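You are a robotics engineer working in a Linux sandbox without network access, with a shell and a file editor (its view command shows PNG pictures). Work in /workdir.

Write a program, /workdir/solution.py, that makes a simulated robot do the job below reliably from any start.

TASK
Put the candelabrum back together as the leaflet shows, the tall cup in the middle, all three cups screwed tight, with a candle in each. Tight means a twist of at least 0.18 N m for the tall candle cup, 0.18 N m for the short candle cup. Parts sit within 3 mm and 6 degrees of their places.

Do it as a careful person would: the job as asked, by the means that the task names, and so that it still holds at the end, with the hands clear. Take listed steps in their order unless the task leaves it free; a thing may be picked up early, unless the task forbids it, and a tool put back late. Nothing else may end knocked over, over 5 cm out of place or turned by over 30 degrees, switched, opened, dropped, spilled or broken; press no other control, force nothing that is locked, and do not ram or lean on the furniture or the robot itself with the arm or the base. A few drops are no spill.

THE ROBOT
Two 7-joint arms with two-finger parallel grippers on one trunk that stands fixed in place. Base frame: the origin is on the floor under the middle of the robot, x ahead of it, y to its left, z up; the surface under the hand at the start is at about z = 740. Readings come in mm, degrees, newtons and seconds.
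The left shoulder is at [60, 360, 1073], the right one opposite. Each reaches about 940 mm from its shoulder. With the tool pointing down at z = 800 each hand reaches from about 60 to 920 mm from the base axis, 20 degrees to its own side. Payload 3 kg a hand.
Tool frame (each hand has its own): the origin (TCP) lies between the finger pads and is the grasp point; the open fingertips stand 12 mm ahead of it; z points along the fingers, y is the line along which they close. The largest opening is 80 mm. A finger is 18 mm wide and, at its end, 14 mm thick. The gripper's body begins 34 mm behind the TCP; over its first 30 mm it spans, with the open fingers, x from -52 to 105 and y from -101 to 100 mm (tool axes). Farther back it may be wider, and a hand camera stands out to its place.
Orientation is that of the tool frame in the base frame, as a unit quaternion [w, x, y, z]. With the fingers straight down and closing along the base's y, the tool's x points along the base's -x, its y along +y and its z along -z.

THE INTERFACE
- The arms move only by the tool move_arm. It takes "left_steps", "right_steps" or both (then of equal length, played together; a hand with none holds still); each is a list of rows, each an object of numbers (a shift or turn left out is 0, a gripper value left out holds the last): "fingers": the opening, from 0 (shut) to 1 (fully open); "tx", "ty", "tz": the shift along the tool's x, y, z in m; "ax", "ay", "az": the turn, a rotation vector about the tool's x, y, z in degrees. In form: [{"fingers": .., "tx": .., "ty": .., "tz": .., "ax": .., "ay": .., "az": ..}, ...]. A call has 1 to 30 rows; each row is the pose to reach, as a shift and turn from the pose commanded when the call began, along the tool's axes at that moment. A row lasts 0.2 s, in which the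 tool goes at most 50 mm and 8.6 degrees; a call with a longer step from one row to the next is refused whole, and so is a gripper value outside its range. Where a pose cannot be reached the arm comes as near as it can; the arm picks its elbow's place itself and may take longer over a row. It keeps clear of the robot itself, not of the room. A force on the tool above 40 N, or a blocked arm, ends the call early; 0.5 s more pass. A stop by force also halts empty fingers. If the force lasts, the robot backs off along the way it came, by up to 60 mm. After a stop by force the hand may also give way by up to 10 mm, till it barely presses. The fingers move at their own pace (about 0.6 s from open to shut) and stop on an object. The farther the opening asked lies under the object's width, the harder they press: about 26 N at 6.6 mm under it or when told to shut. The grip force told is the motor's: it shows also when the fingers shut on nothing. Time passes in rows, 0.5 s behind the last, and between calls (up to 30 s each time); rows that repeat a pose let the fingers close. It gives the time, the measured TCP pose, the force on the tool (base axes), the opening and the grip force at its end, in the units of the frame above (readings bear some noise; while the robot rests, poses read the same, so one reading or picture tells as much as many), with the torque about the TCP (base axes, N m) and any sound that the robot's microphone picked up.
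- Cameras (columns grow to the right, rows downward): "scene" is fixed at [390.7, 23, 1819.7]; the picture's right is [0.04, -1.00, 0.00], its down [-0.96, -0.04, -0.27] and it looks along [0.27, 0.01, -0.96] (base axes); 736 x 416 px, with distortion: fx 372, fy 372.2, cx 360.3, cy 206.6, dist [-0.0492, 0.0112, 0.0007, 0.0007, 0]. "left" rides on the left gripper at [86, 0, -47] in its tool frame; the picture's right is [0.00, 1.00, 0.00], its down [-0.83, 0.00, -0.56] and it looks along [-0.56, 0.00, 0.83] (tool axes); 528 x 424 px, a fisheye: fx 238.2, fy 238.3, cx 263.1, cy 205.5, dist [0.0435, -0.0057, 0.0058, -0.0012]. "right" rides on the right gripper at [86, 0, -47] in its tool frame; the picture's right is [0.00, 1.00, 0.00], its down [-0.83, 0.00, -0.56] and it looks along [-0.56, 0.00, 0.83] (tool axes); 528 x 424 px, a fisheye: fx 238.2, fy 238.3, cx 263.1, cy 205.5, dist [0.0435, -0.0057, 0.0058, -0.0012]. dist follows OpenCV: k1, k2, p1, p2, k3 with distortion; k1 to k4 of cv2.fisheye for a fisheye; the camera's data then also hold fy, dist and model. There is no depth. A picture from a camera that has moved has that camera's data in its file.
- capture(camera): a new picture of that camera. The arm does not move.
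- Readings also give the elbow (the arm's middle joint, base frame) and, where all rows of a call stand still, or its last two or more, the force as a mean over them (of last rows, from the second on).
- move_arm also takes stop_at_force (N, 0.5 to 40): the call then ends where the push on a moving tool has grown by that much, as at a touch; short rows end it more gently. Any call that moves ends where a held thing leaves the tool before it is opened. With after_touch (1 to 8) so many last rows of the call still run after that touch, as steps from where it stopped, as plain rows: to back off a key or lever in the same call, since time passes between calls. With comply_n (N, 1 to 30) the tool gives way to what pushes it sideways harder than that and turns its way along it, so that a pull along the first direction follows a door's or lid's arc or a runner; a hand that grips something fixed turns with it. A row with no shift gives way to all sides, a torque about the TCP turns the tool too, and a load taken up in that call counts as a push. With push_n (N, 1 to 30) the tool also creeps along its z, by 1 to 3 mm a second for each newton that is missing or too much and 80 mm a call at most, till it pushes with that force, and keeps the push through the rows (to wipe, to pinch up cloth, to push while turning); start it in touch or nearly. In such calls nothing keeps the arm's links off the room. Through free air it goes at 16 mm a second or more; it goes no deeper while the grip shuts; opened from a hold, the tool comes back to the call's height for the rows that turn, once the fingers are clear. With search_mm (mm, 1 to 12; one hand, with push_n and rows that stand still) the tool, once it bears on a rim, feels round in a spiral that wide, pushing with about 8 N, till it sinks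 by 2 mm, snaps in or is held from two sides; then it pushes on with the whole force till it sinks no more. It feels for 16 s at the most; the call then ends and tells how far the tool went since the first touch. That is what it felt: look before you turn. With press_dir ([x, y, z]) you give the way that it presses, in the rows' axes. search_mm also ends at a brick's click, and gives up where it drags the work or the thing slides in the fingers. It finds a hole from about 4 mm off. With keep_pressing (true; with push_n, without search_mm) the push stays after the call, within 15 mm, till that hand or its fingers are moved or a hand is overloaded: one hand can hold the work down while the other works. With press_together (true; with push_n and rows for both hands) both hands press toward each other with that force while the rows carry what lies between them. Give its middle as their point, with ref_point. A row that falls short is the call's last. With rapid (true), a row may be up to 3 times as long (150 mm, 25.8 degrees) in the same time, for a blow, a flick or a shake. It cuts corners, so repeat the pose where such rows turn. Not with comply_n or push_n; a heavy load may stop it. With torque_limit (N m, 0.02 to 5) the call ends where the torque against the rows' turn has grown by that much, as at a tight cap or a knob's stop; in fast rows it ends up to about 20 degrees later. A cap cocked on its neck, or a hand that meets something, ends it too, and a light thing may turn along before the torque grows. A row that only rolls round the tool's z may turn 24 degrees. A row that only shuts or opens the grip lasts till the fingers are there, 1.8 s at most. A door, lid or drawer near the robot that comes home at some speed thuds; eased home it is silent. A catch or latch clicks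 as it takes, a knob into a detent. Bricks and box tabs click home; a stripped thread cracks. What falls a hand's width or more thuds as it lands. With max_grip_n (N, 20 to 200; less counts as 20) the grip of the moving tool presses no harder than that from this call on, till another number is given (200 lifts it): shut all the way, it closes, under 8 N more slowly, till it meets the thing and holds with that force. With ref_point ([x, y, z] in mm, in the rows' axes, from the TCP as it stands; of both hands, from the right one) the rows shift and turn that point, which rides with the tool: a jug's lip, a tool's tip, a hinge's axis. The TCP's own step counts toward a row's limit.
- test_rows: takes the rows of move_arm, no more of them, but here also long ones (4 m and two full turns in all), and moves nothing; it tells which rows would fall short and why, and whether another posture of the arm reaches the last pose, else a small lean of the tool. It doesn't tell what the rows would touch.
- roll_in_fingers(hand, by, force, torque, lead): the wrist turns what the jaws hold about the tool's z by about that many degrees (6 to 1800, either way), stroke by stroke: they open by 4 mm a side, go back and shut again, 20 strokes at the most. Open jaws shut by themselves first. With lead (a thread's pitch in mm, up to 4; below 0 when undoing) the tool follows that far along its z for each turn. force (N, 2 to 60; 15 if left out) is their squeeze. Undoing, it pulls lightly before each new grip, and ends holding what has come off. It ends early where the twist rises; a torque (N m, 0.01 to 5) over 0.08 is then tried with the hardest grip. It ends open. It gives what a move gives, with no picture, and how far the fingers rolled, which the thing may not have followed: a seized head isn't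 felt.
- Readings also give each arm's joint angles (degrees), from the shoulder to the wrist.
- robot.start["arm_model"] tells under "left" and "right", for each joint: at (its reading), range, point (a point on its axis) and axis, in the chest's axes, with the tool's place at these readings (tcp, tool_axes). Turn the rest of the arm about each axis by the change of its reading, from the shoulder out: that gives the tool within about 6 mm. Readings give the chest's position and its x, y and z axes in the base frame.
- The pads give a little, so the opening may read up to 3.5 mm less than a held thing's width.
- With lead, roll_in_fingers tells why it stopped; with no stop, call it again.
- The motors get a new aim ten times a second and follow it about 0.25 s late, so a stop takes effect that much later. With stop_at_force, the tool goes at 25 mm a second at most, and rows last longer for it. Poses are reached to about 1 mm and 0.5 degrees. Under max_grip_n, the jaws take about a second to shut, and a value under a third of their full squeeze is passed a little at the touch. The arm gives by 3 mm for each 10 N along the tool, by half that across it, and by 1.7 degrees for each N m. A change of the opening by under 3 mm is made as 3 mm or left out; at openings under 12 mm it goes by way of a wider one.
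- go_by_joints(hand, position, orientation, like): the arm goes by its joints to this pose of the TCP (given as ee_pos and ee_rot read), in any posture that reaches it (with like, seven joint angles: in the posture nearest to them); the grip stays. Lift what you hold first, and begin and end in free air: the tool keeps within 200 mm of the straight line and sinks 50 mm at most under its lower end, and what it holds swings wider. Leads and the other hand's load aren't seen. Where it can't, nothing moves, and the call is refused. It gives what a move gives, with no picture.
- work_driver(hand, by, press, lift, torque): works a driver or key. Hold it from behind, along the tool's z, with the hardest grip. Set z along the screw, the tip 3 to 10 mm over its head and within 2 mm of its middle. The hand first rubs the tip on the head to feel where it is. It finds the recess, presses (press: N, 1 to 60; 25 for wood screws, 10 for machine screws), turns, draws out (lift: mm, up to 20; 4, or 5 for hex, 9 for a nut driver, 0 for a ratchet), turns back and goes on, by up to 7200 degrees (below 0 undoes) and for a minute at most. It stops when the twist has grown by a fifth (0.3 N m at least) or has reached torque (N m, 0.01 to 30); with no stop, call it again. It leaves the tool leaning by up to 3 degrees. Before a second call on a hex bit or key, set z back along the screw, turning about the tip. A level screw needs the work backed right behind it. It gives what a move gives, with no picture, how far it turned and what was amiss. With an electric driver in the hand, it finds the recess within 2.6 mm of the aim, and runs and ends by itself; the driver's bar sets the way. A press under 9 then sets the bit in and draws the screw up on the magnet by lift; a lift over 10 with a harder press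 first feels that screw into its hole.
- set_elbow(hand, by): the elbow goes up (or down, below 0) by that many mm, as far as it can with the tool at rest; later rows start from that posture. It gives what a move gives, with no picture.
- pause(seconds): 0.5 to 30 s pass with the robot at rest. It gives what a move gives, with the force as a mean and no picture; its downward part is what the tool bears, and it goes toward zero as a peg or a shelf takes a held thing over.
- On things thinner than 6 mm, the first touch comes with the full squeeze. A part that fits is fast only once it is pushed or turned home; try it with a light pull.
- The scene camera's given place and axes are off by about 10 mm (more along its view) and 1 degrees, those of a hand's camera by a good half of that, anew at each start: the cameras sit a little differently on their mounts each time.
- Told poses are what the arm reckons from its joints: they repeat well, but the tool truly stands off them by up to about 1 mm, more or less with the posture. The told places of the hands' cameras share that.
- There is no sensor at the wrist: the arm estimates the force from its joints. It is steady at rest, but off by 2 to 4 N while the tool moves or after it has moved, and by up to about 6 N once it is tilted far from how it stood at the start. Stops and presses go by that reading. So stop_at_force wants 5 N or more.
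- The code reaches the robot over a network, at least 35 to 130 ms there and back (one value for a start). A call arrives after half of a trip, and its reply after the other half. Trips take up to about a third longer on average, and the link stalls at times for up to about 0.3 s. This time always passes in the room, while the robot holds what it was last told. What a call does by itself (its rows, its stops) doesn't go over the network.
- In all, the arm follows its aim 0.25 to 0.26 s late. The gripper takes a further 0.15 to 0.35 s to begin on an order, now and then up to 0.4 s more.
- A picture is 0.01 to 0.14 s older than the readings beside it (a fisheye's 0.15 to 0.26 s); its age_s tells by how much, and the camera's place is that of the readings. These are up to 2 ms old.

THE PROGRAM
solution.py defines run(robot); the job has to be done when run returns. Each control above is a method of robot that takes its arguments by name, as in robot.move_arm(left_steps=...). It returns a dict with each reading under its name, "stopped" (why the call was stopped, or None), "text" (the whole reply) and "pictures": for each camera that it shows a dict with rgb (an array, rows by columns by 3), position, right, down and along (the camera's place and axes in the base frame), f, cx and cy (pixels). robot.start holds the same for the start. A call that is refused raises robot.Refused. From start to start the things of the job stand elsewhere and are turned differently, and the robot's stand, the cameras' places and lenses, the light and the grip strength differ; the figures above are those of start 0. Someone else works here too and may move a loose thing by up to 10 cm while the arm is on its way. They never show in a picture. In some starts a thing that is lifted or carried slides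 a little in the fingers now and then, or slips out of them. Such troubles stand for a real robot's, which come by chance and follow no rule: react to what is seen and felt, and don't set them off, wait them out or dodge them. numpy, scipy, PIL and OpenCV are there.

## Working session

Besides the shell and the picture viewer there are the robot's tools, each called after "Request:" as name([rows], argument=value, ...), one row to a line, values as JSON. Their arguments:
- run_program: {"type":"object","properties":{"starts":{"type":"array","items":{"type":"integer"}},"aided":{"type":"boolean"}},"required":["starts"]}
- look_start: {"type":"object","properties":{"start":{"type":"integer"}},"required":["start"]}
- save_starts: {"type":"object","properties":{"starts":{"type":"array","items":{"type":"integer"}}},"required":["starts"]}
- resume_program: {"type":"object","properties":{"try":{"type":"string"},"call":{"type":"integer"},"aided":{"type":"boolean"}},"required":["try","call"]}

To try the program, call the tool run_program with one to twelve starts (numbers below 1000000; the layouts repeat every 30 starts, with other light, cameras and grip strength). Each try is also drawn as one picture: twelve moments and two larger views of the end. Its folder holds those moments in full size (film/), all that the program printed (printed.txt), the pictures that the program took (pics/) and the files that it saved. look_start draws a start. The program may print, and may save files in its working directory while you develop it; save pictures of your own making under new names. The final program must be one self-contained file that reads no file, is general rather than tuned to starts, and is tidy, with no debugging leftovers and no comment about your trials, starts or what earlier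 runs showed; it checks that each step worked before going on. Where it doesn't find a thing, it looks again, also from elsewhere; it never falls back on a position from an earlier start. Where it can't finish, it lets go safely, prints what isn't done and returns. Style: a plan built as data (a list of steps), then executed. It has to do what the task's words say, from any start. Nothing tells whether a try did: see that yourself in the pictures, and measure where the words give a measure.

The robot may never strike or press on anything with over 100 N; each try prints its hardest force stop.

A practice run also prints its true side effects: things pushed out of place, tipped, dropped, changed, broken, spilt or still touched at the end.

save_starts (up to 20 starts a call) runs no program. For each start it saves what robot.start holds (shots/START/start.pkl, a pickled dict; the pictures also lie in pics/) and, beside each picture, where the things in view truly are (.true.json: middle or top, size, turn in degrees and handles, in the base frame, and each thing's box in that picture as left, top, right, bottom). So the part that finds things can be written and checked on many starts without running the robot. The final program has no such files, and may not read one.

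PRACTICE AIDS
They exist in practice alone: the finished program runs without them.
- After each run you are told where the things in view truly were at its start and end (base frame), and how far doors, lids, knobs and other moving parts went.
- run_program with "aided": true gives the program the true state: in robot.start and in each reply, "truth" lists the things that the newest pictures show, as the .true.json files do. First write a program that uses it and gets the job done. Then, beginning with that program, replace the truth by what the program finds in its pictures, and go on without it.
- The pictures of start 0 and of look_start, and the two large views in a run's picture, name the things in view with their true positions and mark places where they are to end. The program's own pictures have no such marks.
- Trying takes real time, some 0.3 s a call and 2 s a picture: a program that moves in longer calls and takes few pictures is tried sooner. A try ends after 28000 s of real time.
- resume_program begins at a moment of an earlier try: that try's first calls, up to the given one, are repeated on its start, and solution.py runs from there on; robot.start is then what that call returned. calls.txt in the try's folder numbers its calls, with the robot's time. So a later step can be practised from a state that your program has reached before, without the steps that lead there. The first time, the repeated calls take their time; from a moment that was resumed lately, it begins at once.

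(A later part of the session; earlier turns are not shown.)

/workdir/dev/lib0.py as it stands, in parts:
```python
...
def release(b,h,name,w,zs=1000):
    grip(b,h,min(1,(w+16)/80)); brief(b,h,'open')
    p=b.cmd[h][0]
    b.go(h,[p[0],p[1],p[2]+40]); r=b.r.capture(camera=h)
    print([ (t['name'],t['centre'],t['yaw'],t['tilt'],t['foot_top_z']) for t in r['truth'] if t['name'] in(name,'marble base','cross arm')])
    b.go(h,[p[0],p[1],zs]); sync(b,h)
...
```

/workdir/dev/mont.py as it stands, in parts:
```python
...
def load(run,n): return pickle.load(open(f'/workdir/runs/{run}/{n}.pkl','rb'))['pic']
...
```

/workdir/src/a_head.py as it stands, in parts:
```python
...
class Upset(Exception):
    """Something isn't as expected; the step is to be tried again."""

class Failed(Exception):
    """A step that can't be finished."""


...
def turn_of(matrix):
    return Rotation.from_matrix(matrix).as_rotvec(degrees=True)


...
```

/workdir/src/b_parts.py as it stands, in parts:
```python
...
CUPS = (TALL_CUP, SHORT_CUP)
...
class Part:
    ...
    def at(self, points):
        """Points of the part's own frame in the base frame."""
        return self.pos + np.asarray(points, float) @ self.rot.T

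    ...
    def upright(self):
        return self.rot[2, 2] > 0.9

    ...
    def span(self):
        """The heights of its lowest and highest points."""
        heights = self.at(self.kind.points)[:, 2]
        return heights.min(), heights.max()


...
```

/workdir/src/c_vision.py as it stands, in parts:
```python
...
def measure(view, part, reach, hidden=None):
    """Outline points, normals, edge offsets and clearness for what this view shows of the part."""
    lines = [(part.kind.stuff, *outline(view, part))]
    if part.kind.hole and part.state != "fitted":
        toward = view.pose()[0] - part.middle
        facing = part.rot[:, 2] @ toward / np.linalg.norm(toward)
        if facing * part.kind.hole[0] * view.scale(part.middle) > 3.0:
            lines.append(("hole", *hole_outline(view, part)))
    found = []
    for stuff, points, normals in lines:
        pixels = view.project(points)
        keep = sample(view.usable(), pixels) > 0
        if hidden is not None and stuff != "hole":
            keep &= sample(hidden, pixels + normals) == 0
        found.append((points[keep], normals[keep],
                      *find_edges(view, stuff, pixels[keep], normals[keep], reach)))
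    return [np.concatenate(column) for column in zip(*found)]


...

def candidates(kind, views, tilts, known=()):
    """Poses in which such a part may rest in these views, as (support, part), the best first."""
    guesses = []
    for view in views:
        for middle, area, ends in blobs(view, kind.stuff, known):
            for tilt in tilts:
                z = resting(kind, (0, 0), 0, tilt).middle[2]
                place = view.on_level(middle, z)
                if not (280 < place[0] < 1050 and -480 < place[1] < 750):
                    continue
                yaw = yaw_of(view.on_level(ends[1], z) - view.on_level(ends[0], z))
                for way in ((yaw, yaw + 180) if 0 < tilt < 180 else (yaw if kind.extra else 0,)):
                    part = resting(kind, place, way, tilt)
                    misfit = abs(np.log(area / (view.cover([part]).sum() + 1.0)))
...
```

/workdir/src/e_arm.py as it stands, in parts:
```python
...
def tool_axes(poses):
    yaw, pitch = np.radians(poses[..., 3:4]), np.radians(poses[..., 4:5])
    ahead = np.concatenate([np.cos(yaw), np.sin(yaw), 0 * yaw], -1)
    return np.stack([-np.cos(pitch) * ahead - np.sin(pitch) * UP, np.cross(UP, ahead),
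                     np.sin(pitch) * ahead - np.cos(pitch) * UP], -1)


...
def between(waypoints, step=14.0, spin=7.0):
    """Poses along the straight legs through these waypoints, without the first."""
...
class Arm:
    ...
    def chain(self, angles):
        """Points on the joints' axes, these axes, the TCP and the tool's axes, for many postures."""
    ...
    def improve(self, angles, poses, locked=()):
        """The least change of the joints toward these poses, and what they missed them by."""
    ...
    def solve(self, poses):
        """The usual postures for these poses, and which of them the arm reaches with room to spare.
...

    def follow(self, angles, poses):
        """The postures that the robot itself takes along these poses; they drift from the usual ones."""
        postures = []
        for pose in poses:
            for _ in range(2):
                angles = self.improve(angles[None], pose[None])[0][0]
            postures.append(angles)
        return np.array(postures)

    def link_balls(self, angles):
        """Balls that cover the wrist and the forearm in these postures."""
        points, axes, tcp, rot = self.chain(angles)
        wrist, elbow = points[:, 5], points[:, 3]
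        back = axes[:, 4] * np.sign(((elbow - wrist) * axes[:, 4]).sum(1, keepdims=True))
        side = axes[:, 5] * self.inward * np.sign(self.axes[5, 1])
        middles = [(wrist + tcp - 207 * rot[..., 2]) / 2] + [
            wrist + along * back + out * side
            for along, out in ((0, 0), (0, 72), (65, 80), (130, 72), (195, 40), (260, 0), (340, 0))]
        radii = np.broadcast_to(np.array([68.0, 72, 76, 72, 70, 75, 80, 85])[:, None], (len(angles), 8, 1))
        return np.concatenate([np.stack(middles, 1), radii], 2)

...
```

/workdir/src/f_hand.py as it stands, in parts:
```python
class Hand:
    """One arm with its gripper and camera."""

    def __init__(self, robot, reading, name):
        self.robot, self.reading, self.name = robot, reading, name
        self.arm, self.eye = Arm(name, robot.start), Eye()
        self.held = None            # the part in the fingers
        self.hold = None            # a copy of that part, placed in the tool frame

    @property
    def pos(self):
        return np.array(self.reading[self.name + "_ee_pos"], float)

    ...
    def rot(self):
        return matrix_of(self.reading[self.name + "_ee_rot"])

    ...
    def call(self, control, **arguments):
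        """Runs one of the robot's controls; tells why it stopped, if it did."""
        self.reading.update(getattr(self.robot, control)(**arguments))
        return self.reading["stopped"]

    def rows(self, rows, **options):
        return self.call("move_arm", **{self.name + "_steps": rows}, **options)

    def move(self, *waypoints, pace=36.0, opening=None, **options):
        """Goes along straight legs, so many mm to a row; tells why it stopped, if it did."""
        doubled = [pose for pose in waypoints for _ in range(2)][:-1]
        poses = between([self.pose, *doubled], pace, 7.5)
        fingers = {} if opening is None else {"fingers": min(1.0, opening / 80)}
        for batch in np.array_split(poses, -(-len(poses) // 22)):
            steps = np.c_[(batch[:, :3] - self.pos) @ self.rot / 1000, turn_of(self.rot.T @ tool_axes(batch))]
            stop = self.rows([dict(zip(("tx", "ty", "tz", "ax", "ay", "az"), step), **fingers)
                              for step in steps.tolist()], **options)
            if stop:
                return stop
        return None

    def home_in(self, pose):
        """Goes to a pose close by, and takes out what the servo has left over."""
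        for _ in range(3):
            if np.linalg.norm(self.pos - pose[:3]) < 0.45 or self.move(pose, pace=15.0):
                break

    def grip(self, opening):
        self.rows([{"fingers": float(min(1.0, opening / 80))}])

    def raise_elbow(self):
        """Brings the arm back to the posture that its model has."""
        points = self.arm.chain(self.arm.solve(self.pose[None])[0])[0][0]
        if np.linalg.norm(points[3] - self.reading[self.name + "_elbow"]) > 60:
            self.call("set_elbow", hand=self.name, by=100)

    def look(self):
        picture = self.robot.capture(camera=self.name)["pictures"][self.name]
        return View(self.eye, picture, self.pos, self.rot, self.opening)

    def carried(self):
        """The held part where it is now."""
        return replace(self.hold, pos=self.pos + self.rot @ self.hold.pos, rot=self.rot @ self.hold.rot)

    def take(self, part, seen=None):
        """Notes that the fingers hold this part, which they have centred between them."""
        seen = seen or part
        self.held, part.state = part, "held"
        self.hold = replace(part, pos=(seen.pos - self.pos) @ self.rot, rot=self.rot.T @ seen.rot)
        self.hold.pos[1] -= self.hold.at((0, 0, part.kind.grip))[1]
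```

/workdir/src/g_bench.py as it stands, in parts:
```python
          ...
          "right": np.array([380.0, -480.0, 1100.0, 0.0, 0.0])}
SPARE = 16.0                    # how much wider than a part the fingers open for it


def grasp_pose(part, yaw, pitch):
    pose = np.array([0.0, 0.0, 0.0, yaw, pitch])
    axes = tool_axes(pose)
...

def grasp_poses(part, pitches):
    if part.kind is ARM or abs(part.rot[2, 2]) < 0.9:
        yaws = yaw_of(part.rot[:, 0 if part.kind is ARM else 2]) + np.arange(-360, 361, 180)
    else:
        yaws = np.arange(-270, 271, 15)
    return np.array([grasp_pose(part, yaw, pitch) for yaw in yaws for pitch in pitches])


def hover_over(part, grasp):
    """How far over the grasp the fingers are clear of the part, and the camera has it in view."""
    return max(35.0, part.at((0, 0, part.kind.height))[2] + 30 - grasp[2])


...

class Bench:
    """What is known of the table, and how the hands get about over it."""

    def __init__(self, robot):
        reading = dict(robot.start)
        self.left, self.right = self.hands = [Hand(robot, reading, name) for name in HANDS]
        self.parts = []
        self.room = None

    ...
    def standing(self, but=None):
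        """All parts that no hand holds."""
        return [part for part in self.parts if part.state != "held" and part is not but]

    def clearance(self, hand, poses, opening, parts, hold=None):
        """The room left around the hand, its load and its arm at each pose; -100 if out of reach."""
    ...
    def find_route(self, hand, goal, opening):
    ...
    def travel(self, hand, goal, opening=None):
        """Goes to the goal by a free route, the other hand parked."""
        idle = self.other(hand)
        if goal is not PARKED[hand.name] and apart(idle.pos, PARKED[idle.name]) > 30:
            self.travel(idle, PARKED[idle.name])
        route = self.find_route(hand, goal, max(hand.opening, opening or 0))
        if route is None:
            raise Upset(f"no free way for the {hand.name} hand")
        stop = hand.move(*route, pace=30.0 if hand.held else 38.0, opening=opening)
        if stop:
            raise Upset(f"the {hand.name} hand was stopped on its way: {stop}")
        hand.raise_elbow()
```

View /workdir/out/a.png

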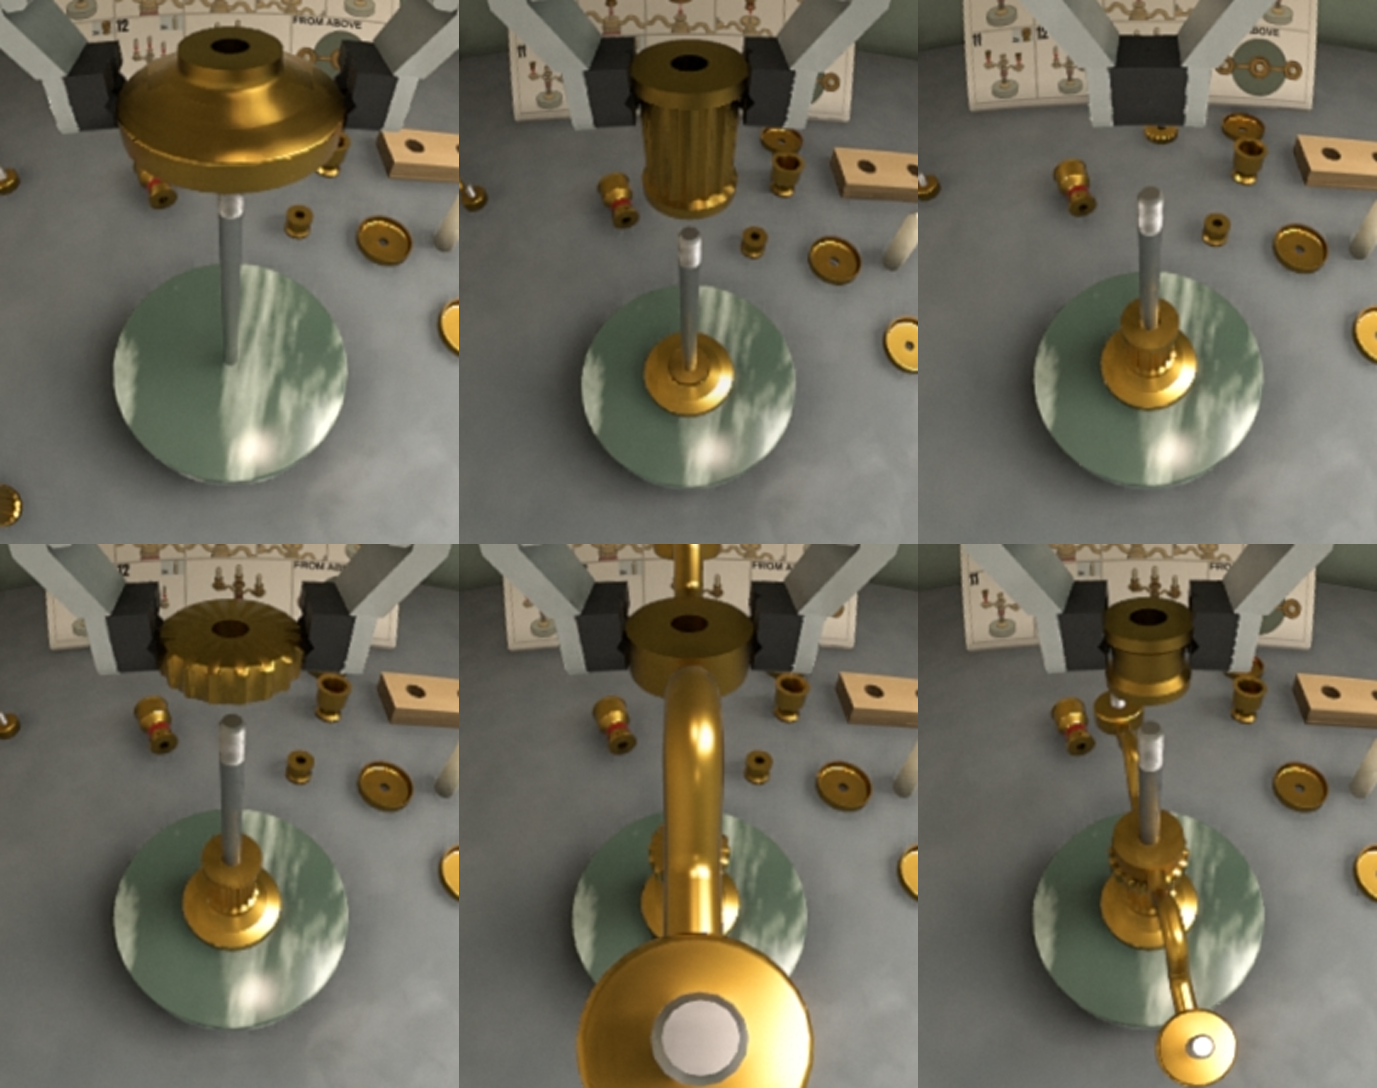

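```bash
cd /workdir && python - <<'E'
s=open('src/a_head.py').read()
s=s.replace('''class Failed(Exception):''','''class NoWay(Upset):
    """The hand has no free way to where it should go."""


class Failed(Exception):''')
open('src/a_head.py','w').write(s)

s=open('src/c_vision.py').read()
s=s.replace('''    if part.kind.hole and part.state != "fitted":''','''    if part.kind.hole and (part.state != "fitted" or part.kind in CUPS):''')
s=s.replace('''def candidates(kind, views, tilts, known=()):''','''def candidates(kind, views, known):''')
s=s.replace('''            for tilt in tilts:''','''            for tilt in kind.tilts:''')
open('src/c_vision.py','w').write(s)

s=open('src/e_arm.py').read()
a=s.index('    def follow('); b=s.index('    def link_balls')
s=s[:a]+'''    def follow(self, angles, pose):
        """The posture that the robot itself takes for a pose close by; it drifts from the usual one."""
        for _ in range(2):
            angles = self.improve(angles[None], pose[None])[0][0]
        return angles

    def elbow(self, angles):
        return self.chain(angles[None])[0][0, 3]

'''+s[b:]
open('src/e_arm.py','w').write(s)

s=open('src/f_hand.py').read()
a=s.index('    def move('); b=s.index('    def look(')
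s=s[:a]+'''    def move(self, *waypoints, pace=36.0, opening=None, **options):
        """Goes along straight legs, so many mm to a row; tells why it stopped, if it did."""
        poses = between([self.pose, *np.repeat(waypoints, 2, axis=0)], pace, 7.5)
        fingers = {} if opening is None else {"fingers": min(1.0, opening / 80)}
        for batch in np.array_split(poses, -(-len(poses) // 26)):
            steps = np.c_[(batch[:, :3] - self.pos) @ self.rot / 1000, turn_of(self.rot.T @ tool_axes(batch))]
            stop = self.rows([dict(zip(("tx", "ty", "tz", "ax", "ay", "az"), step), **fingers)
                              for step in steps.tolist()], **options)
            if stop:
                return stop
        return None

    def go(self, *waypoints, **options):
        """A move through free air."""
        stop = self.move(*waypoints, **options)
        if stop:
            raise Upset(f"the {self.name} hand was stopped on its way: {stop}")

    def lower(self, pose, force):
        """Goes slowly toward the pose till it touches something; tells how far it fell short."""
        self.move(pose, pace=4.5, stop_at_force=force)
        return self.pos[2] - pose[2]

    def take_posture(self, angles):
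        """Swings the elbow round while the tool stays where it is."""
        stop = self.call("go_by_joints", hand=self.name, position=self.pos.tolist(),
                         orientation=list(self.reading[self.name + "_ee_rot"]), like=angles.tolist())
        if stop:
            raise Upset(f"the {self.name} arm was stopped: {stop}")

    def grip(self, opening):
        self.rows([{"fingers": float(min(1.0, opening / 80))}])

'''+s[b:]
a=s.index('    def take(self, part')
s=s[:a]+'''    def release(self):
        """Opens the fingers; returns the part that they held."""
        part, carried = self.held, self.carried()
        self.grip(part.kind.width + SPARE)
        part.pos, part.rot, part.state = carried.pos, carried.rot, "loose"
        self.held = self.hold = None
        return part


def hold_of(part, pose):
    """The part in the tool frame once the fingers have shut on it at this pose, and centred it."""
    axes = tool_axes(pose)
    hold = replace(part, pos=(part.pos - pose[:3]) @ axes, rot=axes.T @ part.rot, state="held")
    hold.pos[1] -= hold.at((0, 0, part.kind.grip))[1]
    return hold


'''
s=s.replace('\nclass Hand:','''
SPARE = 16.0                    # how much wider than a part the fingers open for it


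class Hand:''',1) if s.startswith('\nclass Hand') else '''SPARE = 16.0                    # how much wider than a part the fingers open for it


'''+s
open('src/f_hand.py','w').write(s)

s=open('src/g_bench.py').read()
s=s.replace('''SPARE = 16.0                    # how much wider than a part the fingers open for it
''','''YAWS = np.arange(-270, 271, 15)
''')
s=s.replace('yaws = np.arange(-270, 271, 15)','yaws = YAWS')
s=s.replace('''def grasp_poses(part, pitches):''','''def grasp_poses(part, pitch):''')
s=s.replace('for yaw in yaws for pitch in pitches])','for yaw in yaws])')
a=s.index('def hover_over'); b=s.index('class Bench')
s=s[:a]+'''def hover_over(part):
    """How far over the grasp the fingers are clear of the part, and the camera has it in view."""
    return max(40.0, part.span[1] + 25 - part.at((0, 0, part.kind.grip))[2])


def upright_pitch(hold):
    """The pitch at which the held part stands upright."""
    return float(np.degrees(np.arctan2(-hold.rot[0, 2], -hold.rot[2, 2])))


def held_at(hold, foot, yaw):
    """The pose that brings the held part, upright, with its foot to this point."""
    pose = np.array([0.0, 0.0, 0.0, yaw, upright_pitch(hold)])
    pose[:3] = foot - tool_axes(pose) @ hold.pos
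    return pose


'''+s[b:]
a=s.index('        route = self.find_route(hand, goal, max(hand.opening')
s=s[:a]+'''        width = max(hand.opening, opening or 0)
        route = self.find_route(hand, goal, width)
        if route is None:
            raise NoWay(f"there is no free way for the {hand.name} hand")
        options = dict(pace=34.0 if hand.held else 42.0, opening=opening)
        ahead, angles = [], hand.angles
        for start, corner in zip([hand.pose, *route], route):
            poses = between([start, corner])
            gaps = self.clearance(hand, poses, width, self.standing(), hand.hold)
            for pose, usual, gap in zip(poses, hand.arm.solve(poses)[0], gaps):
                angles = hand.arm.follow(angles, pose)
                if gap > 20 and np.linalg.norm(hand.arm.elbow(angles) - hand.arm.elbow(usual)) > 60:
                    hand.go(*ahead, pose, **options)
                    hand.take_posture(usual)
                    ahead, angles = [], usual
            ahead.append(corner)
        hand.go(*ahead, **options)


'''
open('src/g_bench.py','w').write(s)
E
sed -n 1,12p src/f_hand.py; tail -c 300 src/e_arm.py | cat -A | tail -5
python - <<'E'
import pickle
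for i in range(30):
    s=pickle.load(open(f'/workdir/shots/{i}/start.pkl','rb')); print(i,s['left_ee_pos'],s['left_ee_rot'],s['right_ee_pos'],s['right_ee_rot'],s['chest position'])
E
```

```text
SPARE = 16.0                    # how much wider than a part the fingers open for it


class Hand:
    """One arm with its gripper and camera."""

    def __init__(self, robot, reading, name):
        self.robot, self.reading, self.name = robot, reading, name
        self.arm, self.eye = Arm(name, robot.start), Eye()
        self.held = None            # the part in the fingers
        self.hold = None            # a copy of that part, placed in the tool frame

        aside = np.hypot(points[..., 0] - x, points[..., 1] - y) - radius$
        nearest = np.minimum(nearest, np.hypot(aside.clip(0), (points[..., 2] - top).clip(0)))$
    return nearest$
$
$
0 [478.9, 277.5, 1084.4] [0.0, 0.001, 1.0, 0.0] [660.7, -185.1, 1083.3] [0.0, 0.0, 1.0, 0.0] [0.1, -0.1, 1073.1]
1 [511.2, 391.8, 1068.4] [0.0, 0.0, 1.0, 0.0] [622.9, -159.5, 1085.7] [0.0, 0.003, 1.0, 0.0] [-0.1, -0.0, 1073.0]
2 [481.1, 424.9, 1086.4] [0.0, 0.0, 1.0, 0.0] [480.1, -70.0, 1002.4] [0.0, 0.001, 1.0, 0.0] [0.0, 0.0, 1073.1]
3 [484.5, 343.6, 990.7] [0.0, 0.0, 1.0, 0.0] [603.1, -161.0, 1029.4] [0.0, 0.001, 1.0, 0.001] [0.0, -0.0, 1073.0]
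4 [491.9, 323.1, 998.2] [0.0, 0.0, 1.0, 0.0] [638.3, -195.1, 1057.2] [-0.001, 0.0, 1.0, 0.0] [-0.0, -0.1, 1072.9]
5 [500.6, 368.2, 1015.5] [-0.001, 0.001, 1.0, 0.0] [607.4, -30.4, 1050.5] [0.0, 0.0, 1.0, 0.0] [-0.1, 0.0, 1073.0]
6 [512.4, 310.0, 1075.5] [0.0, -0.001, 1.0, 0.0] [671.8, -163.8, 1084.2] [0.0, 0.0, 1.0, 0.0] [0.0, -0.0, 1073.0]
7 [467.6, 352.3, 1011.5] [0.0, 0.0, 1.0, 0.0] [407.6, -47.8, 1046.6] [0.0, -0.001, 1.0, 0.0] [-0.1, -0.0, 1073.1]
8 [508.2, 362.6, 1026.0] [0.0, 0.0, 1.0, 0.0] [644.3, -207.9, 1046.4] [0.0, 0.0, 1.0, 0.0] [0.0, -0.0, 1073.0]
9 [381.5, 393.4, 1042.7] [-0.001, 0.0, 1.0, 0.0] [407.3, -50.0, 1084.7] [-0.001, 0.003, 1.0, 0.001] [0.1, 0.1, 1072.9]
10 [446.1, 291.3, 1049.3] [0.0, 0.0, 1.0, 0.0] [523.0, -187.6, 1011.2] [0.0, 0.0, 1.0, 0.0] [-0.0, 0.1, 1072.9]
11 [563.1, 392.5, 1063.9] [0.0, 0.001, 1.0, 0.0] [653.2, -124.7, 1001.8] [0.0, -0.001, 1.0, 0.0] [-0.0, 0.0, 1073.1]
12 [547.6, 335.4, 1037.5] [0.0, 0.001, 1.0, 0.0] [594.0, -111.7, 996.3] [0.0, 0.0, 1.0, -0.001] [-0.2, -0.0, 1073.2]
13 [525.9, 312.0, 999.9] [0.0, 0.0, 1.0, 0.0] [525.0, -97.8, 1046.7] [0.0, 0.0, 1.0, 0.0] [0.1, -0.1, 1073.2]
14 [501.1, 304.2, 1051.9] [0.0, 0.0, 1.0, 0.0] [559.1, -174.2, 1067.7] [0.0, 0.001, 1.0, 0.0] [0.0, -0.1, 1073.1]
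15 [454.9, 344.0, 1091.8] [0.0, 0.0, 1.0, 0.0] [633.7, -219.0, 1019.6] [0.0, 0.0, 1.0, 0.0] [0.0, -0.0, 1073.0]
16 [472.4, 272.8, 1040.2] [0.0, 0.0, 1.0, 0.0] [620.4, -160.7, 1031.0] [0.0, 0.0, 1.0, 0.0] [0.2, -0.0, 1072.9]
17 [523.2, 431.5, 1079.5] [0.0, 0.0, 1.0, 0.0] [662.3, -163.1, 1002.6] [0.001, 0.0, 1.0, 0.0] [-0.1, 0.1, 1073.2]
18 [542.3, 433.7, 1023.7] [-0.001, 0.0, 1.0, 0.0] [407.2, -52.5, 1084.5] [0.0, 0.001, 1.0, 0.0] [-0.1, -0.1, 1073.0]
19 [566.2, 393.1, 994.5] [0.0, 0.0, 1.0, 0.0] [535.8, -176.9, 989.9] [0.0, 0.0, 1.0, 0.0] [0.0, 0.1, 1073.0]
20 [457.9, 356.0, 1026.2] [0.001, -0.001, 1.0, -0.001] [632.0, -4.1, 1038.1] [0.0, 0.0, 1.0, 0.0] [-0.0, 0.1, 1073.0]
21 [489.5, 336.3, 1043.9] [0.0, 0.002, 1.0, 0.0] [481.3, -59.4, 1011.1] [0.0, -0.001, 1.0, 0.0] [-0.1, -0.1, 1073.2]
22 [524.0, 446.1, 1096.0] [0.001, 0.001, 1.0, 0.0] [638.5, -137.7, 1014.6] [0.0, 0.0, 1.0, 0.0] [0.0, 0.1, 1073.0]
23 [573.0, 375.5, 1092.0] [0.0, 0.001, 1.0, 0.0] [562.2, -146.4, 1016.5] [0.0, 0.002, 1.0, 0.001] [-0.1, 0.1, 1073.0]
24 [431.9, 311.2, 1092.9] [0.001, -0.001, 1.0, 0.0] [408.0, -43.4, 1095.8] [0.0, 0.0, 1.0, 0.0] [-0.0, 0.1, 1072.9]
25 [495.0, 318.4, 1013.3] [0.001, 0.002, 1.0, 0.0] [642.6, -186.0, 1098.0] [0.0, 0.0, 1.0, 0.0] [-0.1, -0.0, 1073.1]
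26 [589.3, 373.7, 1029.6] [0.0, 0.0, 1.0, 0.0] [633.4, -141.0, 1042.0] [0.0, 0.0, 1.0, 0.0] [-0.1, -0.1, 1073.1]
27 [389.2, 342.0, 1028.2] [-0.001, 0.003, 1.0, 0.001] [532.0, -36.8, 1081.2] [-0.001, 0.002, 1.0, 0.0] [-0.0, 0.1, 1073.1]
28 [497.9, 396.6, 1089.2] [0.0, 0.0, 1.0, 0.0] [407.0, -55.7, 1090.9] [0.0, 0.001, 1.0, 0.0] [-0.2, 0.1, 1073.1]
29 [494.8, 235.5, 1068.9] [0.001, 0.001, 1.0, 0.0] [515.4, -100.0, 1014.9] [0.001, 0.0, 1.0, 0.0] [-0.1, -0.1, 1073.1]
```

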